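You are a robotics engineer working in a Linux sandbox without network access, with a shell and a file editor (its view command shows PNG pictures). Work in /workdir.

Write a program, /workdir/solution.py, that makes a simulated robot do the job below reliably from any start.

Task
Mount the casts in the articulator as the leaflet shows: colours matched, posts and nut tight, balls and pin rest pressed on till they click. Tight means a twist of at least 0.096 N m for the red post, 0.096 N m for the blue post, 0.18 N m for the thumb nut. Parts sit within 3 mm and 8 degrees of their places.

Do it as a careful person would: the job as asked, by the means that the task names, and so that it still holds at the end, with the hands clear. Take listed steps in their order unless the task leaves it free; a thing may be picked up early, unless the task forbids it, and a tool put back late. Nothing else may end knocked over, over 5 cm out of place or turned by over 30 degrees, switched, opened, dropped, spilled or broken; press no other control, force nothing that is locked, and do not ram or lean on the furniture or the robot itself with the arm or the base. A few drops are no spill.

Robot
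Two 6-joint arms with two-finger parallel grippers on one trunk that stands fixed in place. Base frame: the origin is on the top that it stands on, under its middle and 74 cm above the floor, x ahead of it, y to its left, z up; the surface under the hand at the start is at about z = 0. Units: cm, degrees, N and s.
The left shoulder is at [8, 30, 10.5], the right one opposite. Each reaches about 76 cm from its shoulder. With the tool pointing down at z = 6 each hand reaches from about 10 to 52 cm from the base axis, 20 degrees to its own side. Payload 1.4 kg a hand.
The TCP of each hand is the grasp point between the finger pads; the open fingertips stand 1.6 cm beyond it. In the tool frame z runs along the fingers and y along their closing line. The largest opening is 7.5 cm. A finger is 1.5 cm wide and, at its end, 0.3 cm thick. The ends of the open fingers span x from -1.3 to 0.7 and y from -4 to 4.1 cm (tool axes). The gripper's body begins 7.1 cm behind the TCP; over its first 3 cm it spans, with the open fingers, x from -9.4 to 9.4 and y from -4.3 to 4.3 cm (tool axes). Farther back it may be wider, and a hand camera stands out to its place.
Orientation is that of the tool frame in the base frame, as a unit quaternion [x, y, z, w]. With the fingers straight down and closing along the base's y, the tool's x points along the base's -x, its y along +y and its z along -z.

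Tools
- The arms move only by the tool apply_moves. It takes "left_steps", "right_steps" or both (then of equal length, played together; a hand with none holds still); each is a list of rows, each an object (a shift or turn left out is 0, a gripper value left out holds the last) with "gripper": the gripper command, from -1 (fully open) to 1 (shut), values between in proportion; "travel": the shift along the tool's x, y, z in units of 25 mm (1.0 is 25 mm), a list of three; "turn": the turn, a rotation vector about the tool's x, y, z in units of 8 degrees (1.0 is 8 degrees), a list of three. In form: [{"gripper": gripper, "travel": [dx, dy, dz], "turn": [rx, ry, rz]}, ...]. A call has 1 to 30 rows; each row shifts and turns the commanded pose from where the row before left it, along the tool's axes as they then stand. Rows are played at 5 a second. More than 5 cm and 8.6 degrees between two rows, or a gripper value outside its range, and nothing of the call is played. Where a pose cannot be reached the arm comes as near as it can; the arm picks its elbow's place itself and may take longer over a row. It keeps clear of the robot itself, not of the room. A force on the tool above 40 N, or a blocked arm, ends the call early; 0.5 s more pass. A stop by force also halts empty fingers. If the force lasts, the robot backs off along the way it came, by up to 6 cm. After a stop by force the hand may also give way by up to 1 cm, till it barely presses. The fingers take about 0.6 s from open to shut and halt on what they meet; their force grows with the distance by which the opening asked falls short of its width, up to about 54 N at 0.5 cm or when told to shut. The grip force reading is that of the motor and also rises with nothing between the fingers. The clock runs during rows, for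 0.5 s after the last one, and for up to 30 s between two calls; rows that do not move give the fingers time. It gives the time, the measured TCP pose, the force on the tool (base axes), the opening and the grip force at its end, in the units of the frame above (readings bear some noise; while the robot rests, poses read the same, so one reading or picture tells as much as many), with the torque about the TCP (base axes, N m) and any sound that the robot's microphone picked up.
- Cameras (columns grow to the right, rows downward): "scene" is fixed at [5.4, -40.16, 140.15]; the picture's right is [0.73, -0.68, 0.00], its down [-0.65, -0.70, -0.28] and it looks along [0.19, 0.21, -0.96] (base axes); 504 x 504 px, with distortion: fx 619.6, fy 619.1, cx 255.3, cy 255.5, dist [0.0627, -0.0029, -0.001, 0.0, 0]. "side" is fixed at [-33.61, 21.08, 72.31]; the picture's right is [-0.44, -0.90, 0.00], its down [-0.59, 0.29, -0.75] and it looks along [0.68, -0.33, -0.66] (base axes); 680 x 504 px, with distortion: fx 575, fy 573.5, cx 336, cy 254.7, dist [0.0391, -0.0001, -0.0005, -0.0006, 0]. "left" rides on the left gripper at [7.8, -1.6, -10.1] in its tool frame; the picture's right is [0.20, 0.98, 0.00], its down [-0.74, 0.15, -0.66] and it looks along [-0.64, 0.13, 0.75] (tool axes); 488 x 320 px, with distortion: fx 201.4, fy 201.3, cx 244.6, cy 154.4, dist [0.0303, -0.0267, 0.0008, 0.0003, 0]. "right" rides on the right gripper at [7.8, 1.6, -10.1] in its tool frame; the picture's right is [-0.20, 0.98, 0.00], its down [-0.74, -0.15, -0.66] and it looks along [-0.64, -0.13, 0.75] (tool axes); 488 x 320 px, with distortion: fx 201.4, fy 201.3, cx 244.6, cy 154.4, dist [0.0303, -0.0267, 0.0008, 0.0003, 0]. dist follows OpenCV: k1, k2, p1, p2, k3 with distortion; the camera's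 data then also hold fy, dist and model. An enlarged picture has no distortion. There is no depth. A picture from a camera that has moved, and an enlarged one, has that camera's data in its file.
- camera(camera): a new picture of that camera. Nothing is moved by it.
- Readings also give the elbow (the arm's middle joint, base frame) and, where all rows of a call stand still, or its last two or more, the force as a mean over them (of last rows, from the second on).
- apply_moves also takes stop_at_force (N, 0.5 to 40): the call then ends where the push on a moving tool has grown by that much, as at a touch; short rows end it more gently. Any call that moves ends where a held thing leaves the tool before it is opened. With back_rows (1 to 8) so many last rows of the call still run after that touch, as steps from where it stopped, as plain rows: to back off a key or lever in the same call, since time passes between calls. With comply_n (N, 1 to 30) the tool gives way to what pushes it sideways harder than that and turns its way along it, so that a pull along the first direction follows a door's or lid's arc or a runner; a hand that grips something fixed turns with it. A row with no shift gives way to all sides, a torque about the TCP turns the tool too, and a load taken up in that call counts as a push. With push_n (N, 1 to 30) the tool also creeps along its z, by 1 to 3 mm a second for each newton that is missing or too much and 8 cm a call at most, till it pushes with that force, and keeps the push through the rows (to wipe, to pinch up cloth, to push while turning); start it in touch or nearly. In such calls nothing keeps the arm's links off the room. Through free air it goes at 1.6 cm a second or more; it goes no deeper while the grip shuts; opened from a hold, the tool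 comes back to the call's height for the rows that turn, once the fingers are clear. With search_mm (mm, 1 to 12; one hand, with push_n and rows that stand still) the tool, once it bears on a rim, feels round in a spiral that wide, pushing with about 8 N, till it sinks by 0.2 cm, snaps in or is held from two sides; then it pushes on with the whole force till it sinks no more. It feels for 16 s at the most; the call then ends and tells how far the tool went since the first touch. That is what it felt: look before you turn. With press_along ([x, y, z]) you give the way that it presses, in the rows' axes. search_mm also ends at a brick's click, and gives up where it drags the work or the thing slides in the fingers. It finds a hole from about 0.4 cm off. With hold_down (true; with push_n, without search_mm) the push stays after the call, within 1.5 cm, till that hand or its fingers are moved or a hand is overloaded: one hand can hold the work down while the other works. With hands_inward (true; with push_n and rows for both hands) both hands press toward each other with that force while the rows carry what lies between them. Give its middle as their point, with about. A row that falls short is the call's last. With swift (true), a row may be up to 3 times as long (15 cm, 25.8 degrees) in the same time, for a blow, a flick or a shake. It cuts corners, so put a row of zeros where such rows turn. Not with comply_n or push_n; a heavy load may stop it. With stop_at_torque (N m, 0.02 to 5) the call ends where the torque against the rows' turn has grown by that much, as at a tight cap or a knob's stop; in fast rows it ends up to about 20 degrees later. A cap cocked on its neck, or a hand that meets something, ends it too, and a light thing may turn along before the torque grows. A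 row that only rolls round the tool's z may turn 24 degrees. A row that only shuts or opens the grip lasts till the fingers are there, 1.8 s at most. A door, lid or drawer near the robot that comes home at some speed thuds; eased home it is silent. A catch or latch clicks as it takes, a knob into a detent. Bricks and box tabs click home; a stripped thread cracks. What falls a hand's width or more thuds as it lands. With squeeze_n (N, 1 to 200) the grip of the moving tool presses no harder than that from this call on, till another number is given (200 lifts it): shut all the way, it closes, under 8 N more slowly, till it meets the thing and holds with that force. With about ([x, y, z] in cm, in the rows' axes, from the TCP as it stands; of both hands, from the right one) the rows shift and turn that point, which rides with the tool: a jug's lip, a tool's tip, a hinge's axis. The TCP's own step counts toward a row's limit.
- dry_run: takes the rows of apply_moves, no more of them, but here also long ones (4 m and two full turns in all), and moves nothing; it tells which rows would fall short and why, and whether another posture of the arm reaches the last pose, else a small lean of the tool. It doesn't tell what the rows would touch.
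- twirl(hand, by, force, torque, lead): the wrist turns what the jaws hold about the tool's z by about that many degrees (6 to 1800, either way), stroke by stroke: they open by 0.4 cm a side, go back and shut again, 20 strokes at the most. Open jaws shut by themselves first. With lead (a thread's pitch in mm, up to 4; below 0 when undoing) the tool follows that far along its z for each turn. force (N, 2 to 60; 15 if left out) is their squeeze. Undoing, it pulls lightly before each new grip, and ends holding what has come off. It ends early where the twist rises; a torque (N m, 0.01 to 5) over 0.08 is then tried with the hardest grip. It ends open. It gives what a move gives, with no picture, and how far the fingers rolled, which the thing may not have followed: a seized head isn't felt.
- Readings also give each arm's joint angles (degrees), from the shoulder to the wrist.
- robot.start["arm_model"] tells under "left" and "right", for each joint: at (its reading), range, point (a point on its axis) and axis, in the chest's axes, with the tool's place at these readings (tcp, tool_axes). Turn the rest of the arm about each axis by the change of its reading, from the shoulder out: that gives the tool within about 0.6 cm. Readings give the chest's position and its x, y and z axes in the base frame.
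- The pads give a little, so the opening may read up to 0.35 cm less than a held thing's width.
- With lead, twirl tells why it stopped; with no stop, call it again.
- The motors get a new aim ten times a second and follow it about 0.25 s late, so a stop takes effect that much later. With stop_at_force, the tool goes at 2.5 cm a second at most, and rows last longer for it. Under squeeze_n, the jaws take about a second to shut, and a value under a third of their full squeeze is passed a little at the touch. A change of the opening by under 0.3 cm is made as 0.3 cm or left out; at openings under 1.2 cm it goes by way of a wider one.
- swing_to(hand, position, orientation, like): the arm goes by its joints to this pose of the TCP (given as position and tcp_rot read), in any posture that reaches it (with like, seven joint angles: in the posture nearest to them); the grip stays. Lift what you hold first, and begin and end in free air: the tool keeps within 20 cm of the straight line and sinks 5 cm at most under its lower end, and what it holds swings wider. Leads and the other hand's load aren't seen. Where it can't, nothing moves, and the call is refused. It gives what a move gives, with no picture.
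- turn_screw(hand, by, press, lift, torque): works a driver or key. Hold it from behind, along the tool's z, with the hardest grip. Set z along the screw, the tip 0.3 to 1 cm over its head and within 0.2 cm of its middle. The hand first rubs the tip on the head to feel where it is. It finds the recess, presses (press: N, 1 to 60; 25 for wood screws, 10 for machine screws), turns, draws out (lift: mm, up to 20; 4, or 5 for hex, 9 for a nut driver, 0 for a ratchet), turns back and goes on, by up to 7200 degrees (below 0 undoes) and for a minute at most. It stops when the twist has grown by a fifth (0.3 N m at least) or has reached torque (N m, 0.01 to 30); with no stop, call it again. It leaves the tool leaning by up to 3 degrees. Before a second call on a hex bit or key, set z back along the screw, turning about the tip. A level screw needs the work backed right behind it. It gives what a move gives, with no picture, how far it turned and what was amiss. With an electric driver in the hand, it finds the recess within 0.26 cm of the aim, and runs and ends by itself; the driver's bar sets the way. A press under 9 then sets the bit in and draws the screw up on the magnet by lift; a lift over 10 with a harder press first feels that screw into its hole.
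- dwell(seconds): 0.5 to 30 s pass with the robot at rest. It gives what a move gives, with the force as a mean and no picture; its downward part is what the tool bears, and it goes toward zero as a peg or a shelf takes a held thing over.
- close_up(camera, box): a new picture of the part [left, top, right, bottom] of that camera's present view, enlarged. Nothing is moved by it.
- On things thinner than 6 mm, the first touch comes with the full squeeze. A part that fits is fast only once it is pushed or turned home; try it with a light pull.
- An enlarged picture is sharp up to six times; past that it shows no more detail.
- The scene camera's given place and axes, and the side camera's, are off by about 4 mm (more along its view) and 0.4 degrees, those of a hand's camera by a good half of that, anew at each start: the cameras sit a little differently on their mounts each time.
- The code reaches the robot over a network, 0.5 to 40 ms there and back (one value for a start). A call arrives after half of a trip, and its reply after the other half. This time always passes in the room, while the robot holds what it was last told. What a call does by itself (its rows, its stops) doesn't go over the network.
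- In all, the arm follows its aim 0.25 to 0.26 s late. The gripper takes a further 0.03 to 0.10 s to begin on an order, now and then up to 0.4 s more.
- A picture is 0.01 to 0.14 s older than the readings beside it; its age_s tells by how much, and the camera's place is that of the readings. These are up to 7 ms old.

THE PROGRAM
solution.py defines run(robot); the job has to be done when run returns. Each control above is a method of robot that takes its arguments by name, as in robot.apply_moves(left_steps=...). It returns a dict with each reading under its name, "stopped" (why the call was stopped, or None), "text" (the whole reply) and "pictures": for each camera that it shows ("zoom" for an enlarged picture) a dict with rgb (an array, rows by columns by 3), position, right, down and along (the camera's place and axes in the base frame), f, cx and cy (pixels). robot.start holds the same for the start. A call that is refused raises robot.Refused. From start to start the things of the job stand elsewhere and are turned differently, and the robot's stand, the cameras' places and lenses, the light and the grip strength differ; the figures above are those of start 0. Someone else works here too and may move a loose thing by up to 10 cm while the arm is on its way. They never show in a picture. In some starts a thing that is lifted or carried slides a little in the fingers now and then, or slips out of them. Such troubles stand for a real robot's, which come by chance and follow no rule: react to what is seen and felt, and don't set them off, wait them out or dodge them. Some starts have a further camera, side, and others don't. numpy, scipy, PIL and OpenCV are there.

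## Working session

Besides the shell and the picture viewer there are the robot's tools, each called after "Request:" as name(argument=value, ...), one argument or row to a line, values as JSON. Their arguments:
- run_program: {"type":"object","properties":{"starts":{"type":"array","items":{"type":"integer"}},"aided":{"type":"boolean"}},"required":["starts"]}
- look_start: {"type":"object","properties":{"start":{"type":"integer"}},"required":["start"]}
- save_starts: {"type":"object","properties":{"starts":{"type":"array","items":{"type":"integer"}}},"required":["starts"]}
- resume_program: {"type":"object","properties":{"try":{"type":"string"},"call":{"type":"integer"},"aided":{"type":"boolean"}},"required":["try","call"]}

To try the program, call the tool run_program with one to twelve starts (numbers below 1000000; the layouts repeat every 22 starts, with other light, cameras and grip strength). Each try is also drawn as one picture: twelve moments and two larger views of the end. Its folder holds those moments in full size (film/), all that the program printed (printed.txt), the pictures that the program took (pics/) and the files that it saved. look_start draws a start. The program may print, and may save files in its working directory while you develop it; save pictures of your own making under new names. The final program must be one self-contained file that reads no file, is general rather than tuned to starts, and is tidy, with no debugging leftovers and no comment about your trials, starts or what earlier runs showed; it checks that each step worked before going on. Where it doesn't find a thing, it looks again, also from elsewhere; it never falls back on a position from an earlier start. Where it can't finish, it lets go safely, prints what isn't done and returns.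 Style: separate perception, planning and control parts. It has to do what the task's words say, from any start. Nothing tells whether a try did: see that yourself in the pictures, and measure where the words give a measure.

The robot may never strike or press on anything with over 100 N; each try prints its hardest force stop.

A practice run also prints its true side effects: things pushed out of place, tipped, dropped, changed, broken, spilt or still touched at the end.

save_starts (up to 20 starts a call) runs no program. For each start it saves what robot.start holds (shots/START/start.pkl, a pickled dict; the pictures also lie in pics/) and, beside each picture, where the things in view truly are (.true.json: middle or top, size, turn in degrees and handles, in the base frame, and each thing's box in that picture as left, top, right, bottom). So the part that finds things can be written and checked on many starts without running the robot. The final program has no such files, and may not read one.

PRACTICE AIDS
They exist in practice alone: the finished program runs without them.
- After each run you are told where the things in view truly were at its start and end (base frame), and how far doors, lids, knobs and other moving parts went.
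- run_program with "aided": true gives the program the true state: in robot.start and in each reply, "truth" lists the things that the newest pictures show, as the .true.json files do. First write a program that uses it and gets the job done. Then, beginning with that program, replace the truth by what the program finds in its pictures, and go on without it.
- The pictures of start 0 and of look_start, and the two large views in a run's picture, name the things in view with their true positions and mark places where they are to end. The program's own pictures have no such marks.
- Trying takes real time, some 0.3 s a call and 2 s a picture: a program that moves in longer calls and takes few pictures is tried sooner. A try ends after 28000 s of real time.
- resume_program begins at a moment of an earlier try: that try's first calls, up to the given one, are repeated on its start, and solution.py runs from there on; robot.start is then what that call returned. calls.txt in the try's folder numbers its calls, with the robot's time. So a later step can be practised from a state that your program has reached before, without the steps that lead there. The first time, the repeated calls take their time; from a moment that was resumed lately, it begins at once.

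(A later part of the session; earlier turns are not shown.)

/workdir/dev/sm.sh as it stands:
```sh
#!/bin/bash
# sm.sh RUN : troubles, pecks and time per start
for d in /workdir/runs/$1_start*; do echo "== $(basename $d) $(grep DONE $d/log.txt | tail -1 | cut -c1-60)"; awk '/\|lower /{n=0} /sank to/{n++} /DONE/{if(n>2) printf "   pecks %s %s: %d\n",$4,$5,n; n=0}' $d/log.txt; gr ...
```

Request:
run_program(
  starts=[196,190,177,176,194,187,182,183,178,179,180,181],
  aided=true,
)

```text
start 196: the program ran to its end; ended at 199 s after 135 calls; force stops 0; side effects: none; picture: runs/045_start196/film.png
truly, at the start (base frame, cm): articulator base middle [33.5, 9.1, 1.4], turned -59.0 degrees; cross beam middle [47.9, 24.5, 0.5], turned -130.0 degrees; green mounting plate middle [15.7, 17.2, 0.8], turned 171.0 degrees; lower cast middle [8.1, 8.4, 1.9], turned -179.0 degrees; wax bite middle [2.1, -17.2, 0.5], turned 90.0 degrees; upper cast middle [24.6, -4.3, 2.2], turned -124.0 degrees; orange mounting plate middle [9.0, -6.7, 1.5], turned -162.0 degrees; upper arm middle [57.8, 18.7, 0.8], turned -40.0 degrees; incisal pin middle [38.5, 32.9, 7.0], turned -156.0 degrees; red post middle [47.9, 37.0, 5.2], turned -156.0 degrees; red hinge ball middle [26.2, -18.2, 0.9], turned 106.0 degrees; blue post middle [43.1, 34.9, 5.2], turned -156.0 degrees; blue hinge ball middle [48.3, 5.6, 0.9], turned 55.0 degrees; pin rest middle [22.9, 21.3, 0.6], turned 169.0 degrees; thumb nut middle [21.5, -26.8, 0.8], turned 61.0 degrees; parts board middle [43.1, 34.9, 2.1], turned -156.0 degrees
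truly, at the end (base frame, cm): articulator base middle [33.5, 9.1, 1.4], turned -59.0 degrees; cross beam middle [47.9, 24.5, 0.5], turned -130.0 degrees; green mounting plate middle [15.7, 17.2, 0.8], turned 171.0 degrees; lower cast middle [8.1, 8.4, 1.9], turned -179.0 degrees; wax bite middle [2.1, -17.2, 0.5], turned 90.0 degrees; upper cast middle [24.6, -4.3, 2.2], turned -124.0 degrees; orange mounting plate middle [9.0, -6.7, 1.5], turned -162.0 degrees; upper arm middle [57.8, 18.7, 0.8], turned -40.0 degrees; incisal pin middle [38.5, 32.9, 7.0], turned -156.0 degrees; red post middle [47.9, 37.0, 5.2], turned -156.0 degrees; red hinge ball middle [26.2, -18.2, 0.9], turned 106.0 degrees; blue post middle [43.1, 34.9, 5.2], turned -156.0 degrees; blue hinge ball middle [48.3, 5.6, 0.9], turned 55.0 degrees; pin rest middle [22.9, 21.3, 0.6], turned 169.0 degrees; thumb nut middle [21.5, -26.8, 0.8], turned 61.0 degrees; putty base tub middle [21.9, -44.5, 3.8], turned -125.0 degrees
Stopped: not found: upper arm. Not done: blue post, red post, beam, blue ball, red ball, green plate, pin rest, lower cast, wax bite, upper cast, orange plate, upper arm, incisal pin, thumb nut.

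start 190: the program ran to its end; ended at 1120 s after 816 calls; force stops 0; side effects: none; picture: runs/045_start190/film.png
truly, at the start (base frame, cm): articulator base middle [29.4, 17.4, 1.4], turned -141.0 degrees; cross beam middle [50.1, 25.9, 0.5], turned -129.0 degrees; green mounting plate middle [11.9, 11.5, 0.8], turned 90.0 degrees; lower cast middle [10.1, -9.0, 1.9], turned 133.0 degrees; wax bite middle [23.2, -21.0, 0.5], turned -22.0 degrees; upper cast middle [34.5, -6.6, 2.2], turned -131.0 degrees; orange mounting plate middle [24.6, 1.3, 1.5], turned -49.0 degrees; upper arm middle [55.9, 15.6, 0.8], turned -45.0 degrees; incisal pin middle [41.4, 27.4, 7.0], turned -120.0 degrees; red post middle [46.6, 36.3, 5.2], turned -120.0 degrees; red hinge ball middle [15.9, -5.7, 0.9], turned 105.0 degrees; blue post middle [44.0, 31.8, 5.2], turned -120.0 degrees; blue hinge ball middle [43.3, 41.6, 0.9], turned -110.0 degrees; pin rest middle [63.0, 29.4, 0.6], turned -107.0 degrees; thumb nut middle [37.2, 0.8, 0.8], turned -120.0 degrees; parts board middle [44.0, 31.8, 2.1], turned -120.0 degrees
truly, at the end (base frame, cm): articulator base middle [29.5, 17.4, 1.4], turned -140.0 degrees; cross beam middle [33.6, 12.4, 8.8], turned 40.0 degrees; green mounting plate middle [29.9, 16.9, 2.3], turned -141.0 degrees; lower cast middle [29.9, 16.9, 4.4], turned -140.0 degrees; wax bite middle [30.2, 16.5, 6.3], turned -139.0 degrees; upper cast middle [29.8, 16.8, 8.6], turned -136.0 degrees; orange mounting plate middle [29.8, 16.9, 11.7], turned -136.0 degrees; upper arm middle [29.6, 17.2, 11.6], turned -141.0 degrees; incisal pin middle [25.5, 22.1, 8.5], turned -133.0 degrees; red post middle [37.8, 16.0, 5.9], turned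 -150.0 degrees; red hinge ball middle [37.8, 16.0, 10.6], turned 104.0 degrees; blue post middle [29.3, 8.9, 5.9], turned -45.0 degrees; blue hinge ball middle [29.3, 8.9, 10.6], turned -166.0 degrees; pin rest middle [25.5, 22.1, 2.1], turned -122.0 degrees; thumb nut middle [29.8, 16.9, 12.8], turned -149.0 degrees; putty base tub middle [21.9, -44.5, 3.8], turned -125.0 degrees

start 177: the program ran to its end; ended at 1196 s after 934 calls; force stops 1, the hardest at 42 N; side effects: none; picture: runs/045_start177/film.png
truly, at the start (base frame, cm): articulator base middle [32.7, -0.8, 1.4], turned 96.0 degrees; cross beam middle [28.2, 21.1, 0.5], turned -78.0 degrees; green mounting plate middle [17.2, -18.0, 0.8], turned -128.0 degrees; lower cast middle [38.6, -48.4, 1.9], turned 138.0 degrees; wax bite middle [50.6, -42.9, 0.5], turned 151.0 degrees; upper cast middle [44.1, -28.0, 2.2], turned -92.0 degrees; orange mounting plate middle [33.4, -38.1, 1.5], turned -140.0 degrees; upper arm middle [46.5, 21.9, 0.8], turned -41.0 degrees; incisal pin middle [15.8, 11.7, 7.0], turned -108.0 degrees; red post middle [19.1, 21.5, 5.2], turned -108.0 degrees; red hinge ball middle [36.5, -22.6, 0.9], turned -3.0 degrees; blue post middle [17.4, 16.5, 5.2], turned -108.0 degrees; blue hinge ball middle [22.1, 42.6, 0.9], turned 128.0 degrees; pin rest middle [45.5, 7.5, 0.6], turned -103.0 degrees; thumb nut middle [41.1, -20.3, 0.8], turned -77.0 degrees; leaflet middle [58.4, -11.0, 13.3], turned -90.0 degrees
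truly, at the end (base frame, cm): articulator base middle [32.6, -0.8, 1.4], turned 96.0 degrees; cross beam middle [26.2, -1.4, 8.8], turned -84.0 degrees; green mounting plate middle [32.0, -0.9, 2.3], turned 94.0 degrees; lower cast middle [32.0, -0.9, 4.4], turned 93.0 degrees; wax bite middle [31.5, -0.9, 6.3], turned 95.0 degrees; upper cast middle [31.9, -0.9, 8.6], turned 96.0 degrees; orange mounting plate middle [31.9, -0.8, 11.7], turned 97.0 degrees; upper arm middle [32.4, -0.8, 11.6], turned 95.0 degrees; incisal pin middle [38.8, -0.2, 8.5], turned -78.0 degrees; red post middle [26.8, -6.9, 5.9], turned 116.0 degrees; red hinge ball middle [26.8, -6.9, 10.6], turned 30.0 degrees; blue post middle [25.7, 4.0, 5.9], turned -63.0 degrees; blue hinge ball middle [25.7, 4.0, 10.6], turned -60.0 degrees; pin rest middle [38.8, -0.2, 2.1], turned 92.0 degrees; thumb nut middle [31.9, -0.8, 12.8], turned -86.0 degrees; parts board middle [17.4, 16.6, 2.1], turned -109.0 degrees

start 176: the program ran to its end; ended at 580 s after 420 calls; force stops 7, the hardest at 47 N; side effects: none; picture: runs/045_start176/film.png
truly, at the start (base frame, cm): articulator base middle [28.4, -14.0, 1.4], turned 133.0 degrees; cross beam middle [20.0, 4.5, 0.5], turned -37.0 degrees; green mounting plate middle [32.3, -31.3, 0.8], turned 88.0 degrees; lower cast middle [43.5, -34.8, 1.9], turned -36.0 degrees; wax bite middle [54.3, -37.9, 0.5], turned 23.0 degrees; upper cast middle [40.5, -20.6, 2.2], turned -38.0 degrees; orange mounting plate middle [50.8, -27.2, 1.5], turned -53.0 degrees; upper arm middle [25.6, 13.9, 0.8], turned 46.0 degrees; incisal pin middle [14.9, -0.8, 7.0], turned -42.0 degrees; red post middle [7.3, 6.1, 5.2], turned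 -42.0 degrees; red hinge ball middle [36.5, -2.9, 0.9], turned -45.0 degrees; blue post middle [11.2, 2.6, 5.2], turned -42.0 degrees; blue hinge ball middle [12.9, 23.7, 0.9], turned 106.0 degrees; pin rest middle [-3.0, -16.5, 0.6], turned -21.0 degrees; thumb nut middle [65.7, -39.3, 0.8], turned 62.0 degrees; wax box middle [26.2, 43.1, 2.0], turned -50.0 degrees
truly, at the end (base frame, cm): articulator base middle [28.3, -14.1, 1.4], turned 132.0 degrees; cross beam middle [23.5, -18.5, 8.8], turned 133.0 degrees; green mounting plate middle [32.3, -31.3, 0.8], turned 88.0 degrees; lower cast middle [43.5, -34.8, 1.9], turned -36.0 degrees; wax bite middle [54.3, -37.9, 0.5], turned 23.0 degrees; upper cast middle [40.5, -20.6, 2.2], turned -38.0 degrees; orange mounting plate middle [50.8, -27.2, 1.5], turned -53.0 degrees; upper arm middle [25.6, 13.9, 0.8], turned 46.0 degrees; incisal pin middle [14.9, -0.8, 7.0], turned -42.0 degrees; red post middle [27.3, -22.5, 5.9], turned -13.0 degrees; red hinge ball middle [36.5, -2.9, 0.9], turned -45.0 degrees; blue post middle [19.8, -14.4, 5.9], turned -73.0 degrees; blue hinge ball middle [36.0, 30.7, 0.9], turned -10.0 degrees; pin rest middle [-3.0, -16.5, 0.6], turned -21.0 degrees; thumb nut middle [65.7, -39.3, 0.8], turned 62.0 degrees; wax box middle [23.6, 44.3, 2.0], turned -55.0 degrees
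Stopped: the blue ball lies otherwise than was thought. Not done: blue ball, red ball, green plate, pin rest, lower cast, wax bite, upper cast, orange plate, upper arm, incisal pin, thumb nut.

start 194: the program ran to its end; ended at 1192 s after 919 calls; force stops 0; side effects: none; picture: runs/045_start194/film.png
truly, at the start (base frame, cm): articulator base middle [20.9, -22.9, 1.4], turned 142.0 degrees; cross beam middle [16.6, 7.4, 0.5], turned -51.0 degrees; green mounting plate middle [40.6, -16.6, 0.8], turned 3.0 degrees; lower cast middle [53.1, -16.1, 1.9], turned 135.0 degrees; wax bite middle [44.7, -32.2, 0.5], turned 169.0 degrees; upper cast middle [63.9, -33.8, 2.2], turned -77.0 degrees; orange mounting plate middle [35.0, -3.2, 1.5], turned -125.0 degrees; upper arm middle [23.8, 16.9, 0.8], turned 55.0 degrees; incisal pin middle [18.6, -5.0, 7.0], turned -49.0 degrees; red post middle [11.9, 2.7, 5.2], turned -49.0 degrees; red hinge ball middle [28.2, -33.1, 0.9], turned 177.0 degrees; blue post middle [15.3, -1.2, 5.2], turned -49.0 degrees; blue hinge ball middle [14.3, -9.6, 0.9], turned 168.0 degrees; pin rest middle [15.7, 29.1, 0.6], turned -148.0 degrees; thumb nut middle [30.7, -14.9, 0.8], turned 146.0 degrees; wax box middle [26.2, 43.1, 2.0], turned -50.0 degrees
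truly, at the end (base frame, cm): articulator base middle [23.8, -23.2, 1.4], turned 123.0 degrees; cross beam middle [18.4, -26.7, 8.8], turned 123.0 degrees; green mounting plate middle [23.2, -23.6, 2.3], turned 123.0 degrees; lower cast middle [23.2, -23.6, 4.4], turned 123.0 degrees; wax bite middle [22.9, -23.8, 6.3], turned 124.0 degrees; upper cast middle [23.3, -23.6, 8.6], turned 125.0 degrees; orange mounting plate middle [23.3, -23.6, 11.6], turned 125.0 degrees; upper arm middle [23.6, -23.3, 11.6], turned 122.0 degrees; incisal pin middle [29.0, -19.9, 8.5], turned -92.0 degrees; red post middle [21.4, -31.3, 5.9], turned -139.0 degrees; red hinge ball middle [21.4, -31.3, 10.6], turned -119.0 degrees; blue post middle [15.4, -22.1, 5.9], turned -93.0 degrees; blue hinge ball middle [15.4, -22.1, 10.6], turned 30.0 degrees; pin rest middle [29.0, -19.8, 2.1], turned -149.0 degrees; thumb nut middle [23.3, -23.6, 12.8], turned 110.0 degrees; wax box middle [26.2, 43.2, 2.0], turned -50.0 degrees

start 187: the program ran to its end; ended at 1401 s after 1105 calls; force stops 0; side effects: none; picture: runs/045_start187/film.png
truly, at the start (base frame, cm): articulator base middle [35.7, 14.1, 1.4], turned 76.0 degrees; cross beam middle [48.6, 31.0, 0.5], turned -123.0 degrees; green mounting plate middle [19.3, 21.0, 0.8], turned 49.0 degrees; lower cast middle [15.7, -13.5, 1.9], turned -128.0 degrees; wax bite middle [26.6, -8.5, 0.5], turned 39.0 degrees; upper cast middle [13.4, -1.9, 2.2], turned 45.0 degrees; orange mounting plate middle [14.7, 9.6, 1.5], turned 119.0 degrees; upper arm middle [55.9, 22.7, 0.8], turned -45.0 degrees; incisal pin middle [36.9, 37.5, 7.0], turned -144.0 degrees; red post middle [45.2, 43.5, 5.2], turned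 -144.0 degrees; red hinge ball middle [32.2, -25.0, 0.9], turned 155.0 degrees; blue post middle [41.0, 40.4, 5.2], turned -144.0 degrees; blue hinge ball middle [57.0, 47.3, 0.9], turned -122.0 degrees; pin rest middle [34.3, 54.0, 0.6], turned -141.0 degrees; thumb nut middle [11.8, -21.8, 0.8], turned -19.0 degrees; parts board middle [41.0, 40.4, 2.1], turned -144.0 degrees
truly, at the end (base frame, cm): articulator base middle [35.6, 14.1, 1.4], turned 75.0 degrees; cross beam middle [29.4, 15.8, 8.8], turned 75.0 degrees; green mounting plate middle [35.0, 14.3, 2.3], turned 74.0 degrees; lower cast middle [34.9, 14.3, 4.4], turned 74.0 degrees; wax bite middle [34.5, 14.4, 6.3], turned 76.0 degrees; upper cast middle [34.9, 14.3, 8.6], turned 76.0 degrees; orange mounting plate middle [34.9, 14.3, 11.7], turned 77.0 degrees; upper arm middle [35.4, 14.2, 11.6], turned 74.0 degrees; incisal pin middle [41.6, 12.4, 8.5], turned 172.0 degrees; red post middle [28.0, 10.5, 5.9], turned 156.0 degrees; red hinge ball middle [27.9, 10.5, 10.6], turned -47.0 degrees; blue post middle [30.8, 21.1, 5.9], turned 66.0 degrees; blue hinge ball middle [30.8, 21.1, 10.6], turned 106.0 degrees; pin rest middle [41.6, 12.5, 2.1], turned 159.0 degrees; thumb nut middle [34.9, 14.3, 12.8], turned -159.0 degrees; putty base tub middle [21.9, -37.5, 3.8], turned -125.0 degrees

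start 182: the simulator could not run this start; take another

start 183: the simulator could not run this start; take another

start 178: the simulator could not run this start; take another

start 179: the program ran to its end; ended at 1055 s after 1200 calls; force stops 0; side effects: wj blue ball is still touched; picture: runs/045_start179/film.png
truly, at the start (base frame, cm): articulator base middle [38.9, 11.2, 1.4], turned -14.0 degrees; cross beam middle [55.3, 30.4, 0.5], turned -143.0 degrees; green mounting plate middle [17.9, 24.9, 0.8], turned -98.0 degrees; lower cast middle [14.7, 6.2, 1.9], turned -94.0 degrees; wax bite middle [20.6, -28.4, 0.5], turned 93.0 degrees; upper cast middle [32.7, 31.6, 2.2], turned -152.0 degrees; orange mounting plate middle [15.9, -11.3, 1.5], turned -68.0 degrees; upper arm middle [61.2, 19.3, 0.8], turned -37.0 degrees; incisal pin middle [45.0, 32.1, 7.0], turned -118.0 degrees; red post middle [49.9, 41.1, 5.2], turned -118.0 degrees; red hinge ball middle [22.4, -15.7, 0.9], turned 162.0 degrees; blue post middle [47.5, 36.5, 5.2], turned -118.0 degrees; blue hinge ball middle [67.1, 37.0, 0.9], turned -137.0 degrees; pin rest middle [68.9, 44.3, 0.6], turned 141.0 degrees; thumb nut middle [21.4, -4.5, 0.8], turned -120.0 degrees; putty base tub middle [25.5, -41.0, 3.8], turned -125.0 degrees
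truly, at the end (base frame, cm): articulator base middle [38.9, 11.3, 1.4], turned -14.0 degrees; cross beam middle [40.5, 17.6, 8.8], turned 166.0 degrees; green mounting plate middle [17.9, 24.9, 0.8], turned -98.0 degrees; lower cast middle [14.7, 6.2, 1.9], turned -94.0 degrees; wax bite middle [20.6, -28.4, 0.5], turned 93.0 degrees; upper cast middle [32.7, 31.6, 2.2], turned -152.0 degrees; orange mounting plate middle [15.9, -11.3, 1.5], turned -68.0 degrees; upper arm middle [61.2, 19.3, 0.8], turned -37.0 degrees; incisal pin middle [44.9, 32.0, 7.0], turned -118.0 degrees; red post middle [35.1, 18.9, 5.9], turned -164.0 degrees; red hinge ball middle [22.4, -15.7, 0.9], turned 162.0 degrees; blue post middle [45.8, 16.2, 5.9], turned -179.0 degrees; blue hinge ball middle [25.8, -35.6, 19.2], turned -177.0 degrees; pin rest middle [68.9, 44.3, 0.6], turned 141.0 degrees; thumb nut middle [21.4, -4.5, 0.8], turned -120.0 degrees; putty base tub middle [25.5, -41.0, 3.8], turned -125.0 degrees
Stopped: the blue ball does not go on. Not done: blue ball, red ball, green plate, pin rest, lower cast, wax bite, upper cast, orange plate, upper arm, incisal pin, thumb nut.

start 180: the program ran to its end; ended at 542 s after 376 calls; force stops 0; side effects: wj red ball is still touched; picture: runs/045_start180/film.png
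truly, at the start (base frame, cm): articulator base middle [26.9, 25.1, 1.4], turned 176.0 degrees; cross beam middle [52.4, 31.1, 0.5], turned -120.0 degrees; green mounting plate middle [18.0, 10.0, 0.8], turned 153.0 degrees; lower cast middle [5.8, 11.2, 1.9], turned -161.0 degrees; wax bite middle [3.0, -10.0, 0.5], turned -120.0 degrees; upper cast middle [17.1, -4.3, 2.2], turned 130.0 degrees; orange mounting plate middle [34.4, 8.4, 1.5], turned 125.0 degrees; upper arm middle [61.5, 22.7, 0.8], turned 135.0 degrees; incisal pin middle [42.7, 38.3, 7.0], turned -146.0 degrees; red post middle [51.2, 44.0, 5.2], turned -146.0 degrees; red hinge ball middle [27.7, -1.9, 0.9], turned -95.0 degrees; blue post middle [46.9, 41.1, 5.2], turned -146.0 degrees; blue hinge ball middle [66.2, 48.3, 0.9], turned 67.0 degrees; pin rest middle [43.4, 49.9, 0.6], turned -141.0 degrees; thumb nut middle [24.0, -10.5, 0.8], turned 17.0 degrees; putty base tub middle [21.9, -37.5, 3.8], turned -125.0 degrees
truly, at the end (base frame, cm): articulator base middle [26.8, 25.1, 1.4], turned 176.0 degrees; cross beam middle [26.4, 18.7, 8.8], turned 176.0 degrees; green mounting plate middle [18.0, 10.0, 0.8], turned 153.0 degrees; lower cast middle [5.8, 11.2, 1.9], turned -161.0 degrees; wax bite middle [3.0, -10.0, 0.5], turned -120.0 degrees; upper cast middle [17.1, -4.3, 2.2], turned 130.0 degrees; orange mounting plate middle [34.4, 8.4, 1.5], turned 125.0 degrees; upper arm middle [61.5, 22.7, 0.8], turned 135.0 degrees; incisal pin middle [42.7, 38.3, 7.0], turned -146.0 degrees; red post middle [31.8, 18.3, 5.9], turned 169.0 degrees; red hinge ball middle [25.9, -34.9, 18.1], turned 12.0 degrees; blue post middle [20.9, 19.1, 5.9], turned 49.0 degrees; blue hinge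 ball middle [20.9, 19.1, 10.6], turned 151.0 degrees; pin rest middle [43.4, 49.9, 0.6], turned -141.0 degrees; thumb nut middle [24.0, -10.5, 0.8], turned 17.0 degrees; putty base tub middle [21.9, -37.5, 3.8], turned -125.0 degrees
Stopped: the right arm does not reach there. Not done: red ball, green plate, pin rest, lower cast, wax bite, upper cast, orange plate, upper arm, incisal pin, thumb nut.

start 181: the program ran to its end; ended at 1577 s after 1424 calls; force stops 0; side effects: none; picture: runs/045_start181/film.png
truly, at the start (base frame, cm): articulator base middle [24.0, 13.1, 1.4], turned -169.0 degrees; cross beam middle [46.6, 25.9, 0.5], turned -120.0 degrees; green mounting plate middle [11.3, 0.9, 0.8], turned -116.0 degrees; lower cast middle [8.1, -8.5, 1.9], turned -129.0 degrees; wax bite middle [22.2, -31.8, 0.5], turned -152.0 degrees; upper cast middle [17.9, -14.5, 2.2], turned -108.0 degrees; orange mounting plate middle [27.6, -7.9, 1.5], turned -69.0 degrees; upper arm middle [67.0, 22.7, 0.8], turned -166.0 degrees; incisal pin middle [34.2, 24.5, 7.0], turned -124.0 degrees; red post middle [40.0, 33.0, 5.2], turned -124.0 degrees; red hinge ball middle [0.6, -15.1, 0.9], turned -180.0 degrees; blue post middle [37.1, 28.6, 5.2], turned -124.0 degrees; blue hinge ball middle [28.0, 30.5, 0.9], turned -111.0 degrees; pin rest middle [36.5, 43.1, 0.6], turned 10.0 degrees; thumb nut middle [41.2, 4.2, 0.8], turned 50.0 degrees; parts board middle [37.1, 28.6, 2.1], turned -124.0 degrees
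truly, at the end (base frame, cm): articulator base middle [23.9, 13.1, 1.4], turned -169.0 degrees; cross beam middle [25.1, 6.7, 8.8], turned -169.0 degrees; green mounting plate middle [24.1, 12.5, 2.3], turned -171.0 degrees; lower cast middle [24.1, 12.4, 4.4], turned -172.0 degrees; wax bite middle [24.1, 12.0, 6.3], turned -169.0 degrees; upper cast middle [24.0, 12.4, 8.6], turned -167.0 degrees; orange mounting plate middle [24.0, 12.4, 11.7], turned -167.0 degrees; upper arm middle [23.9, 12.8, 11.6], turned -170.0 degrees; incisal pin middle [22.9, 19.1, 8.5], turned -139.0 degrees; red post middle [30.5, 7.8, 5.9], turned -168.0 degrees; red hinge ball middle [30.5, 7.8, 10.6], turned 21.0 degrees; blue post middle [19.7, 5.8, 5.9], turned -170.0 degrees; blue hinge ball middle [19.7, 5.7, 10.6], turned 164.0 degrees; pin rest middle [22.8, 19.1, 2.1], turned 115.0 degrees; thumb nut middle [24.0, 12.4, 12.8], turned 23.0 degrees; putty base tub middle [18.4, -48.1, 3.8], turned -125.0 degrees
```

```bash
cd /workdir && N=30 W=170 dev/sm.sh 045
```

```text
== 045_start176 [243 406s] DONE beam cpu 54 00:31
[304 473s] |||TROUBLE in take : the fingers missed the blue ball @ ['take']
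[321 490s] |||||TROUBLE in glide : the left arm was stopped in row 3 (left hand): the force on the tool passed its limit at 44 N (the readings are from after the stop); t
[343 508s] |||||TROUBLE in glide : the left arm was stopped in row 1 (left hand): the force on the tool passed its limit at 41 N (the readings are from after the stop); t
[363 522s] |||||TROUBLE in glide : the left arm was stopped in row 2 (left hand): the force on the tool passed its limit at 43 N (the readings are from after the stop); t
[376 534s] |||||TROUBLE in glide : the left arm was stopped in row 3 (left hand): the force on the tool passed its limit at 47 N (the readings are from after the stop); t
[406 562s] |||TROUBLE in take : the fingers missed the blue ball @ ['take']
[416 573s] |||||TROUBLE in sight : the blue ball lies otherwise than was thought @ ['sight']
== 045_start177 [933 1191s] DONE thumb nut cpu 187 00:54
   pecks blue ball: 6
[287 437s] |||||TROUBLE in sight : the blue ball lies otherwise than was thought @ ['sight']
[298 451s] |||||TROUBLE in glide : the left arm touched something @ ['glide', 'command', 'call']
[300 453s] |||TROUBLE in fingers : the left arm touched something @ ['fingers', 'call']
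== 045_start179 [281 424s] DONE beam cpu 53 00:31
[288 433s] |||||TROUBLE in glide : the left arm does not reach there @ ['glide', '_postures']
[339 492s] ||||TROUBLE in glide : a part slipped out of the left hand @ ['glide', 'command', 'call']
[566 669s] ||||TROUBLE in lower : the blue ball does not go on @ ['lower']
[740 775s] ||||TROUBLE in lower : the blue ball does not go on @ ['lower']
[872 854s] ||||TROUBLE in lower : the blue ball does not go on @ ['lower']
[1041 956s] ||||TROUBLE in lower : the blue ball does not go on @ ['lower']
[1197 1049s] ||||TROUBLE in lower : the blue ball does not go on @ ['lower']
== 045_start180 [328 490s] DONE blue ball cpu 73 00:33
[26 45s] |||TROUBLE in calibrate : the base is not where it was @ ['calibrate']
[343 509s] |||||TROUBLE in glide : the right arm does not reach there @ ['glide', '_postures']
[348 513s] |||||TROUBLE in glide : the right arm does not reach there @ ['glide', '_postures']
[353 517s] |||||TROUBLE in glide : the right arm does not reach there @ ['glide', '_postures']
[358 521s] |||||TROUBLE in glide : the right arm does not reach there @ ['glide', '_postures']
[363 525s] |||||TROUBLE in glide : the right arm does not reach there @ ['glide', '_postures']
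[368 529s] |||||TROUBLE in glide : the right arm does not reach there @ ['glide', '_postures']
[373 535s] |||||TROUBLE in glide : the right arm does not reach there @ ['glide', '_postures']
== 045_start181 [1423 1571s] DONE thumb nut cpu 304 01:08
[298 468s] |||||TROUBLE in sight : the red ball lies otherwise than was thought @ ['sight']
[491 595s] ||||TROUBLE in lower : the red ball does not go on @ ['lower']
[628 677s] ||||TROUBLE in lower : the red ball does not go on @ ['lower']
[872 894s] ||||TROUBLE in lower : the pin rest does not go on @ ['lower']
[935 950s] ||||||TROUBLE in glide : the left arm came too near to the robot @ ['glide', 'command', 'call']
[1056 1090s] ||||TROUBLE in lower : a part slipped out of the left hand @ ['lower', 'go_over', 'go', 'travel', 'command', 'call']
[1096 1129s] ||||TROUBLE in check_seated : the wax bite does not sit right @ ['check_seated']
== 045_start187 [1104 1398s] DONE thumb nut cpu 265 01:02
   pecks blue ball: 5
   pecks wax bite: 5
[665 826s] ||||TROUBLE in lower : the wax bite does not go on @ ['lower']
[818 970s] ||||TROUBLE in lower : a part slipped out of the left hand @ ['lower', 'go_over', 'go', 'travel', 'command', 'call']
[905 1056s] ||||TROUBLE in reach_for : the right arm was stopped in row 10 (right hand): the arm was blocked (arm near the robot's body); the commanded pose is now the me
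[913 1067s] ||||TROUBLE in reach_for : the right arm came too near to the robot @ ['reach_for', 'go_over', 'go', 'travel', 'command', 'call']
[921 1076s] |||||TROUBLE in glide : the right arm came too near to the robot @ ['glide', 'command', 'call']
== 045_start190 [815 1118s] DONE thumb nut cpu 169 00:52
   pecks red ball: 4
== 045_start194 [918 1184s] DONE thumb nut cpu 188 00:51
[280 440s] |||||TROUBLE in sight : the blue ball is not where it was @ ['sight']
[373 526s] |||||TROUBLE in sight : the red ball is not where it was @ ['sight']
== 045_start196 
[107 161s] |||TROUBLE in look_down_on : the right arm touched something @ ['look_down_on', 'go', 'travel', 'command', 'call']
[134 195s] ||TROUBLE in find : not found: upper arm @ ['find']
```

```bash
cd /workdir && cat src/h_skills.py
```

```text
# ======================================================================================
# Control: taking, placing, screwing and pressing
# ======================================================================================

PITCH, HARDEST = 0.1, 200
WRIST_FRICTION = 0.08
STACK = "lower cast", "wax bite", "upper cast", "orange plate"
LOOKOUTS = 16
TIP = (0, 0, 1.55)
PECKS = 16


class Hunt:
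    """Where a part goes on, counted from where it seems to; each miss makes a spot less likely."""
    SPOTS = level(grid_of([(-0.45, -0.45), (0.46, 0.46)], 0.03), 0)

    def __init__(self):
        self.odds = self.near(np.zeros(3), 0.12)

    def near(self, spots, width=0.06):
        return np.exp(-(norm(self.SPOTS - spots) / width) ** 2 / 2)

    def best(self):
        return self.SPOTS[(self.near(self.SPOTS[:, None]) @ self.odds).argmax()]

    def missed(self, spot):
        self.odds *= 1 - 0.9 * self.near(spot)


class Bench:
    """The robot at its table, with the skills that the job is made of."""

    def __init__(self, robot):
        self.belief = Belief()
        for side in SIDES:
            chain = Chain(robot.start["arm_model"][side], np.array(robot.start["chest position"]))
            self.belief.add_hand(side, chain, robot.start)
        self.eyes = Eyes(robot, self.belief)
        self.finder = Finder(self.belief, self.eyes)
        self.planner = Planner(self.belief, self.finder)
        self.arms = {side: Arm(robot, side, self.belief, self.eyes, self.planner.guards[side]) for side in SIDES}
        self.calibrated, self.turned, self.leg, self.base_slid = set(), {}, None, False

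    def go(self, arm, joints, opening=None):
        if joints is None:
            raise Trouble(f"the {arm.side} arm does not reach there")
        arm.travel(self.planner.route(arm.side, joints, max(arm.opening, opening or 0)), opening)
        for name in self.planner.held(arm.side):
            self.loosen_in_hand(name, (0.02, 0.005, 0.02), (0.1, 0.5, 0.1))

    def go_over(self, arm, T, height, opening=None):
        """Go to well over a pose, and at least to a little over this height above it."""
        self.go(arm, self.planner.over(arm.side, T, height + np.array([2.5, 1.5, 0.8]), opening or arm.opening), opening)

    def park(self, arm, posture):
        if norm(arm.hand.joints - posture) > 5 * DEG:
            self.go(arm, posture)

    def use(self, side):
        """Get one arm ready for work: the other one out of its way, and its own errors measured."""
        arm = self.arms[side]
        other = SIDES[side == "left"]
        self.park(self.arms[other], self.planner.parked(other))
        self.planner.working = side
        if side not in self.calibrated and self.belief.known(["base"]):
            self.calibrate(arm)
        return arm

    def calibrate(self, arm):
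        for roll in (0, 60, -60):
            joints = self.planner.viewpoint(arm.side, point(self.belief.pose("base"), SHAPES["base"].centre), roll)
            if joints is not None:
                self.go(arm, joints, FULL_OPENING)
                self.eyes.see_fingers(arm.side)
                if not self.eyes.look(arm.side, ["base"])["base"].good and not roll:
                    raise Unseen("base")
        self.calibrated.add(arm.side)

    def lookouts(self):
        """Move the arms from one posture to the next; yields the camera that each one gives a new view."""
        yield "scene"
        if self.planner.working:
            yield self.planner.working
        for swings in ((0, 0), (-30, -30), (45, -30), (-30, 45)):
            for swing, side in sorted(zip(swings, SIDES)):
                posture = PARKINGS[0] + np.eye(6)[0] * swing * DEG
                with contextlib.suppress(Trouble):
                    self.park(self.arms[side], posture if self.planner.keeps_in(side, posture) else PARKINGS[0])
            yield "scene"
        for _ in range(LOOKOUTS):
            with contextlib.suppress(Trouble):
                yield self.look_down_on(self.finder.next_spot(), 18)

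    def look_down_on(self, spot, distance):
        """Bring the camera of the hand that gets there best over a spot, or near it; returns that camera."""
        inward = unit(level(TABLE_MIDDLE, 0).mean(0) - spot) * (1, 1, 0)
        sides = sorted(SIDES, key=lambda side: abs(norm(self.arms[side].chain.foot - spot) - 30))
        for aim, side in itertools.product(spot + np.outer((0, 0.5, 1), distance * inward), sides):
            if self.planner.viewpoint(side, aim, 0, distance) is not None:
                self.go(self.use(side), self.planner.viewpoint(side, aim, 0, distance), FULL_OPENING)
                return side
        raise Trouble("no hand gets a view there")

    def find(self, names):
        """Search for things till all are found but for mere scenery."""
        for name in names:
            self.finder.lose(name)
        for camera in self.lookouts():
            names = self.finder.search(camera, names)
            if not set(names) - set(SCENERY[1:]):
                return
        if set(names) - set(SCENERY):
            raise Trouble(f"not found: {', '.join(names)}")

    def loosen_in_hand(self, name, shift, turn):
        """Allow for a slide of a held part, given along the tool's axes."""
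        back = adjoint(inverse(self.belief.frames[name].pose))
        self.belief.loosen(name, back @ spread(shift, turn) @ back.T)

    def sight(self, camera, name):
        """Look at a part that is to be taken; where it does not plainly match, search around there for it."""
        fit, T = self.eyes.look(camera, [name])[name], self.belief.pose(name)
        if fit.match < SURE_MATCH and self.belief.frames[name].parent is None:
            if not self.finder.search(camera, [name], T[:2, 3] + np.array([(-10, -10), (10, 10)])):
                gaps = [gap(self.belief.pose(name), T @ turn) for turn in alike(name, T)]
                if min(distance + 5 * angle for distance, angle in gaps) > 2:
                    raise Trouble(f"the {name} lies otherwise than was thought")
                return
            self.rest_on_table(name, T, T)
            fit = self.eyes.look(camera, [name])[name]
        if not fit.good:
            raise Unseen(name)

    def reach_for(self, arm, name, grip, lift):
        """Bring the open fingers around a part, looking at it on the way."""
        def aim(height=0.0):
            return shifted(grip.on(self.belief.pose(name)), height * Z)

        over = self.corners(name)[:, 2].max() - carry(aim(), PAD)[:, 2].min()
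        above = self.planner.eased(arm.side, aim(over + 2.5))
        aside = None if above is None else self.planner.aside(arm.side, above, grip.opening)
        if aside is not None:
            self.go(arm, aside, grip.opening)
            self.eyes.look(arm.side, [name])
        self.go_over(arm, aim(), over, grip.opening)
        self.sight(arm.side, name)
        arm.glide(aim(max(min(lift, over + 0.4), 0.6)), 1.5)
        self.eyes.look(arm.side, [name])
        arm.settle(aim(), within=(0.12, 0.1))
        self.eyes.look(arm.side, [name])
        arm.settle(aim(), within=(0.15, 0.12))

    def take(self, arm, step, grip):
        name = step.name
        lift = step.entry + 0.7 if self.belief.frames[name].parent == "base" else step.lift
        self.reach_for(arm, name, grip, lift)
        swing = gap(grip.on(self.belief.pose(name)), self.belief.pose(name) @ grip.pose)[1] / DEG
        arm.fingers(0, squeeze_n=step.squeeze)
        if swing > 5:
            arm.call("dwell", seconds=0.5)
        if abs(arm.opening - grip.width) > 0.65:
            raise Trouble(f"the fingers missed the {name}")
        self.belief.hang(name, arm.side)
        self.loosen_in_hand(name, (0.04, 0.15, 0.03), (1.5, 0.7, 3.0))
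        if swing > 5:
            self.belief.put(name, arm.side, inverse(grip.pose), spread(0.1, swing / 3))
        arm.glide(shifted(arm.pose, lift * Z))
        self.eyes.look(arm.side, [name])
        if arm.opening < grip.width - 0.7:
            raise Trouble(f"the {name} slid out of the fingers")

    def tool_for(self, name, T):
        """Where the hand has to be for the part that it holds to be at T."""
        return T @ inverse(self.belief.frames[name].pose)

    def watch(self, arm, name, onto, wide=False):
        """Look at a held part and at what it goes onto."""
        foot = self.belief.pose(name)[:3, 3]
        around = foot + level(circle(10.0 if wide else 3.0), -min(foot[2], 5.0 if wide else 1.5))
        return self.eyes.look(arm.side, [name, *onto], np.vstack([self.corners(name), around]))

    def watch_base(self, arm, step):
        """Take a wide look at a held part over its seat, and make sure that the articulator is still there."""
        fits = self.watch(arm, step.name, step.onto, wide=True)
        in_view = [fits[name] for name in self.finder.family("base") if name in fits and fits[name].length > 5]
        if in_view and not any(fit.good for fit in in_view):
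            raise Unseen("base")

    def corners(self, name):
        return carry(self.belief.pose(name), SHAPES[name].corners)

    def hold_at(self, arm, name, T, within=0.06, tries=3):
        arm.settle(self.tool_for(name, T), self.belief.frames[name].pose[:3, 3], (within, 0.15), tries)

    def line_up(self, arm, name, onto, goal, height):
        """Hold a part that high over its goal, till the cameras agree."""
        for attempt in range(4):
            self.hold_at(arm, name, shifted(goal(), height * Z))
            self.watch(arm, name, onto)
            if attempt == 0:
                self.eyes.look("scene", [name, *onto], np.vstack([self.corners(name), self.corners("base")]))
            miss = step_of(inverse(goal()) @ self.belief.pose(name))
            if norm(miss[:2]) < 0.08 and norm(miss[3:]) < 1.2 * DEG:
                return

    def height(self, name, goal):
        return self.belief.pose(name)[2, 3] - goal()[2, 3]

    def sink(self, arm, step, goal, aside):
        """Lower a part under a light push till it stops; returns its height then."""
        name, stalls = step.name, 0
        height = self.height(name, goal)
        while height > step.rest + 0.1:
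            inside = height < step.entry - 0.3
            here = (self.belief.pose(name)[:3, 3] - goal()[:3, 3]) * (1, 1, 0)
            stride = (0.5 if stalls else 1.5) if inside else max(height - step.entry, 0) + 0.5
            target = (here / 2 if inside else aside) + max(height - stride, step.rest - 0.3) * Z
            arm.glide(self.tool_for(name, shifted(goal(), target)), 0.3, learn=False)
            self.loosen_in_hand(name, 0.02, 0.5)
            self.watch(arm, name, step.onto)
            before, height = height, self.height(name, goal)
            stalls = stalls + 1 if height > before - 0.1 else 0
            held_up = height > target[2] + 0.3 and abs(height - step.entry) < 0.2
            if held_up or stalls > (2 if inside and height > step.rest + step.falls else 0):
                break
        return height

    def lower(self, arm, step, goal):
        """Line a held part up over its goal and lower it; where it lands on a rim, try around that spot."""
        name = step.name
        self.go_over(arm, self.tool_for(name, goal()), step.entry)
        self.watch_base(arm, step)
        arm.glide(self.tool_for(name, shifted(goal(), (step.entry + 0.7) * Z)))
        self.watch_base(arm, step)
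        hunt = Hunt()
        for _ in range(PECKS):
            aside = hunt.best()
            self.line_up(arm, name, step.onto, lambda: shifted(goal(), aside), step.entry + 0.3)
            height = self.sink(arm, step, goal, aside)
            if height < step.rest + step.falls:
                return
            hunt.missed((self.belief.pose(name)[:3, 3] - goal()[:3, 3]) * (1, 1, 0))
            if abs(height - step.entry) < 0.3:
                self.correct_height(name, "base", step.entry - 0.05 - height)
            arm.glide(shifted(arm.pose, (step.entry + 0.4 - height) * Z), learn=False)
        raise Trouble(f"the {name} does not go on")

    def set_down(self, arm, name, T):
        """Stand or lay a held part on the table."""
        self.go_over(arm, self.tool_for(name, T), 0)
        self.watch(arm, name, ())
        self.hold_at(arm, name, shifted(T, 0.8 * Z), 0.2, 2)
        for depth in (0.1, 0.45, 0.8, 1.15):
            before = arm.pose[2, 3]
            arm.glide(self.tool_for(name, shifted(T, -depth * Z)), 0.3, learn=False)
            if depth > 0.1 and arm.pose[2, 3] > before - 0.18:
                break
        self.correct_height(name, None, -self.height(name, lambda: T))

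    def correct_height(self, name, support, by):
        """Take in that a held part, which bears on something, is so much higher than was believed."""
        T, slope = self.belief.relative(name, support)[0], np.r_[self.belief.pose(name)[2, :3], 0, 0, 0]
        self.belief.absorb([(name, support, shifted(T, by * Z), np.outer(slope, slope) / 0.1 ** 2, np.zeros(6))])

    def let_go(self, arm, name, grip, parent, T):
        """Open the fingers, so that the part comes to rest at the height and the lean of the pose T."""
        belief = self.belief
        arm.fingers(grip.opening)
        belief.hang(name, parent)
        fall = max(belief.pose(name)[2, 3] - T[2, 3], 0)
        belief.frames[name].pose = shifted(belief.frames[name].pose, -fall * Z)
        belief.loosen(name, spread((0.1, 0.1, 0.06 + fall / 2), (1.5, 1.5, 2.0 * (name not in ROUND_PARTS))))
        self.rise_off(arm, name)

    def rise_off(self, arm, name):
        self.rise(arm, self.corners(name)[:, 2].max() - carry(arm.pose, PAD)[:, 2].min() + 1.0)

    def rise(self, arm, height):
        joints = self.planner.eased(arm.side, shifted(arm.pose, height * Z))
        with contextlib.suppress(Halted):
            arm.glide(shifted(arm.pose, height * Z) if joints is None else arm.hand.true_pose(joints))

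    def seat(self, step):
        """Where a part belongs: on what it goes onto, as that truly stands."""
        base, under = self.belief.pose("base"), step.onto[0]
        foot = np.add(step.seat, step.entry * Z)
        astray = point(self.belief.pose(under) @ inverse(SEATS[under]), foot) - point(base, foot)
        if under in ROUND_PARTS:
            astray = point(self.belief.pose(under), (0, 0, foot[2] - SEATS[under][2, 3])) - point(base, foot)
        return shifted(base @ SEATS[step.name], astray * (1, 1, 0))

    def rest_on_table(self, name, T, like):
        """Believe a part to be about at T, with the height and the lean of the pose like."""
        T = pose((*T[:2, 3], like[2, 3]), rot(yaw_of(T @ inverse(like)) * Z) @ like[:3, :3])
        self.belief.put(name, None, T, spread(0.01, 0.1))
        self.belief.stir(name, 0.3, 3)

    def leave(self, name, leg):
        """Put a held part down on the table."""
        arm = self.use(leg.side)
        self.set_down(arm, name, leg.goal)
        self.let_go(arm, name, leg.grip, None, leg.goal)
        self.rest_on_table(name, self.belief.pose(name), leg.goal)
        self.eyes.look(arm.side, [name])

    def slide_base(self, leg):
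        arm = self.use(leg.side)
        self.reach_for(arm, "base", leg.grip, 1.5)
        arm.fingers(0, squeeze_n=40)
        self.belief.hang("base", arm.side)
        self.base_slid = True
        try:
            arm.settle(self.tool_for("base", shifted(leg.goal, 0.1 * Z)), within=(0.4, 0.4), tries=2, pace=0.5)
        finally:
            self.let_go(arm, "base", leg.grip, None, leg.goal)
            self.rest_on_table("base", self.belief.pose("base"), leg.goal)
            self.eyes.look(arm.side, ["base"])

    def inspect(self, name):
        """Take a near look at a loose part."""
        self.sight(self.look_down_on(point(self.belief.pose(name), SHAPES[name].centre), 10), name)

    def fetch(self, step):
        """Get a part into a grip in which it can go to its seat."""
        for _ in range(4):
            leg = self.planner.next_leg(step, self.seat(step))
            if leg is None:
                self.inspect(step.name)
                raise Trouble(f"no hand can bring the {step.name} to its place")
            self.leg = leg
            self.take(self.use(leg.side), step, leg.grip)
            if leg.last:
                return
            self.leave(step.name, leg)
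        raise Trouble(f"no good grip on the {step.name}")

    def place(self, step):
        """Put the held part on its seat, and make sure that it is there."""
        name, arm = step.name, self.use(self.leg.side)
        turn = flat_pose(0, 0, yaw_of(inverse(self.seat(step)) @ self.leg.goal))
        if name not in ROUND_PARTS:
            turn = min(alike(name, np.eye(4)), key=lambda one: gap(one, turn)[1])
        self.lower(arm, step, lambda: self.seat(step) @ turn)
        self.let_go(arm, name, self.leg.grip, "base", shifted(self.seat(step), step.rest * Z))
        self.check_seated(arm, step)

    def astray(self, step):
        """How far a part is off its seat: sideways, in height and by its turn."""
        T = inverse(self.seat(step)) @ self.belief.pose(step.name)
        turns = [flat_pose(0, 0, yaw_of(T))] if step.name in ROUND_PARTS else alike(step.name, T)
        return norm(T[:2, 3]), T[2, 3], min(gap(T, turn)[1] for turn in turns)

    def views_of(self, arm, name):
        """Yields cameras that see a thing, the hand's from one side after the other."""
        yield arm.side
        yield "scene"
        for roll in (0, 60, -60):
            joints = self.planner.viewpoint(arm.side, point(self.belief.pose(name), SHAPES[name].centre), roll)
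            if joints is not None:
                self.go(arm, joints)
                yield arm.side

    def check_seated(self, arm, step):
        name, match = step.name, 0
        for camera in self.views_of(arm, name):
            fit = self.eyes.look(camera, [name, *step.onto], self.corners(name))[name]
            match = max(match, fit.match * (fit.length > 1))
            if fit.good:
                break
        if match < 0.33:
            raise Unseen(name)
        aside, height, turn = self.astray(step)
        if aside > 0.4 or height > step.rest + 0.4 or turn > 8 * DEG:
            raise Trouble(f"the {name} does not sit right")
        self.bed_in(step, step.rest)

    def bed_in(self, step, height):
        """Take in that a part stands upright over its seat, at this height."""
        T = shifted(self.seat(step), height * Z)
        T = T @ flat_pose(0, 0, yaw_of(inverse(T) @ self.belief.pose(step.name)))
        self.belief.insist(step.name, "base", inverse(self.belief.pose("base")) @ T, 0.08, (0.7, 0.7, 90))

    def press(self, step):
        """Press a part down with the fingertips, harder and harder till it clicks."""
        name = step.name
        way = self.planner.somehow(lambda: self.planner.approach(name, PRESSES[name]))
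        if way is None:
            raise Trouble(f"no hand can press the {name}")
        side, grip = way
        arm = self.use(side)

        def aim(height):
            return shifted(self.belief.pose(name) @ grip.pose, height * Z)

        self.go_over(arm, aim(0), 0, grip.opening)
        self.eyes.look(side, [name, *step.onto], self.corners(name))
        for height in (0.5, 0.3):
            arm.settle(aim(height), TIP, (0.1, 0.15), 3)
            self.eyes.look(side, [name, *step.onto], self.corners(name))
        with contextlib.suppress(Trouble):
            for force in range(0, 37, 4):
                arm.bear_down(aim(-0.2), TIP, force)
                if arm.reading.get("heard"):
                    break
        clicked = arm.reading.get("heard")
        arm.regain_aim()
        self.rise(arm, 2.5)
        if not clicked:
            raise Trouble(f"the {name} did not click")
        self.belief.loosen(name, spread((0, 0, 0.3), 0))
        self.bed_in(step, 0)


class Screwing:
    """One hand at work on a part that sits on its thread. Angles count clockwise."""

    def __init__(self, bench, step):
        self.bench, self.belief, self.step, self.name = bench, bench.belief, step, step.name
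        way = bench.planner.somehow(lambda: bench.planner.sweep(self.name, self.thread(), SCREW_GRIPS[self.name]))
        if way is None:
            raise Trouble(f"no hand can turn the {self.name}")
        side, self.grip, self.reach = way
        self.arm, self.friction = bench.use(side), WRIST_FRICTION
        bench.turned.setdefault(self.name, 0.0)

    @property
    def to_go(self):
        return self.step.turns * TURN - self.bench.turned[self.name]

    def thread(self):
        """The pose of the part, with the base's axes."""
        return pose(self.belief.pose(self.name)[:3, 3], self.belief.pose("base")[:3, :3])

    def come(self):
        grip = replace(self.grip, pose=inverse(self.belief.pose(self.name)) @ self.thread() @ self.grip.pose)
        self.bench.reach_for(self.arm, self.name, grip, 0.6)

    def clamp(self, squeeze):
        self.arm.fingers(0, squeeze_n=squeeze)
        if abs(self.arm.opening - self.grip.width) > 0.6:
            raise Unseen(self.name)

    def turn(self, start, end, sunk=-0.02, push=0.0):
        if start != end:
            angles = np.linspace(start, end, int(abs(end - start) / (8 * DEG)) + 2)
            spiral = pose(np.outer(angles * PITCH / TURN + sunk, -Z), rot(np.outer(angles, -Z)))
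            self.arm.trace(self.thread() @ spiral @ self.grip.pose, push)

    def stroke(self, start, end, squeeze=HARDEST, push=0.0):
        """Grip at one angle, turn to another, let go and return; gives the twist met."""
        bench, arm, step = self.bench, self.arm, self.step
        self.turn(0, start)
        self.clamp(squeeze)
        self.turn(start, end, 0.08 * (end > start), push)
        twist = arm.twist
        bench.turned[self.name] += end - start
        arm.fingers(self.grip.opening)
        self.turn(end, 0)
        self.belief.loosen(self.name, spread((0.02, 0.02, 0.08), (0.2, 0.2, 0)))
        self.belief.stir("base", 0.05, 0.5)
        bench.watch(arm, self.name, step.onto)
        bench.bed_in(step, step.rest * max(self.to_go / (step.turns * TURN), 0))
        arm.settle(self.thread() @ self.grip.pose, within=(0.15, 0.15), tries=2)
        return twist

    def run_down(self):
        """Turn the part to just short of its seat, and learn what twist the wrist reads by its own friction."""
        angle = self.to_go - 0.25 * TURN
        count = int(np.ceil(angle / self.reach))
        self.friction = np.median([self.stroke(0, angle / count, 20) for _ in range(count)] or [self.friction])

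    def tighten(self, push=0.0):
        """Turn with the hardest grip till the twist has risen enough twice."""
        tight = 0
        while tight < 2 and self.to_go > -3 * TURN:
            twist = self.stroke(0, min(self.reach, max(self.to_go + 45 * DEG, 50 * DEG)), push=push)
            tight += twist - self.friction > self.step.twist
        self.bench.turned[self.name] = self.step.turns * TURN
        if not tight:
            raise Trouble(f"the {self.name} does not get tight")

    def run(self):
        self.come()
        self.run_down()
        self.tighten()
        self.bench.rise_off(self.arm, self.name)


class StackScrewing(Screwing):
    """Screws the nut on, which drags the loose stack of casts round with it and shifts it in its play."""

    def stack_yaw(self):
        for name in STACK:
            self.belief.stir(name, 0.1, 7)
        for camera in (self.arm.side, "scene"):
            self.bench.eyes.look(camera, ["upper cast", "upper arm", self.name], self.bench.corners("upper cast"))
        return yaw_of(self.belief.relative("upper cast", "base")[0])

    def tighten(self, push=14.0):
        """Turning the nut back drags the stack back, and a push holds it there while the nut is turned home."""
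        yaw = self.stack_yaw()
        for _ in range(3):
            for _ in range(5):
                if yaw > 0:
                    break
                self.stroke(min(45 * DEG - 6 * yaw, self.reach), 0, push=-2.0)
                yaw = self.stack_yaw()
            super().tighten(push if yaw < 5.5 * DEG else push / 3)
            yaw = self.stack_yaw()
            if abs(yaw) < 4.5 * DEG:
                return
            self.stroke(min(90 * DEG, self.reach), 0)
            yaw = self.stack_yaw()
        super().tighten(push)

    def off_centre(self):
        names = ["upper arm", "beam", "base", self.name]
        for name in (*STACK, "upper arm", self.name):
            self.belief.stir(name, 0.15, 1)
        for camera in self.bench.views_of(self.arm, self.name):
            self.bench.eyes.look(camera, names)
        return (self.belief.pose("upper arm") - self.belief.pose("base") @ SEATS["upper arm"])[:3, 3] * (1, 1, 0)

    def run(self):
        super().run()
        for _ in range(3):
            off = self.off_centre()
            if norm(off) < 0.12:
                return
            self.come()
            self.clamp(20)
            self.arm.settle(shifted(self.arm.pose, -off), within=(0.05, 0.2), tries=3)
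            self.arm.fingers(self.grip.opening)
            self.bench.rise_off(self.arm, self.name)
```

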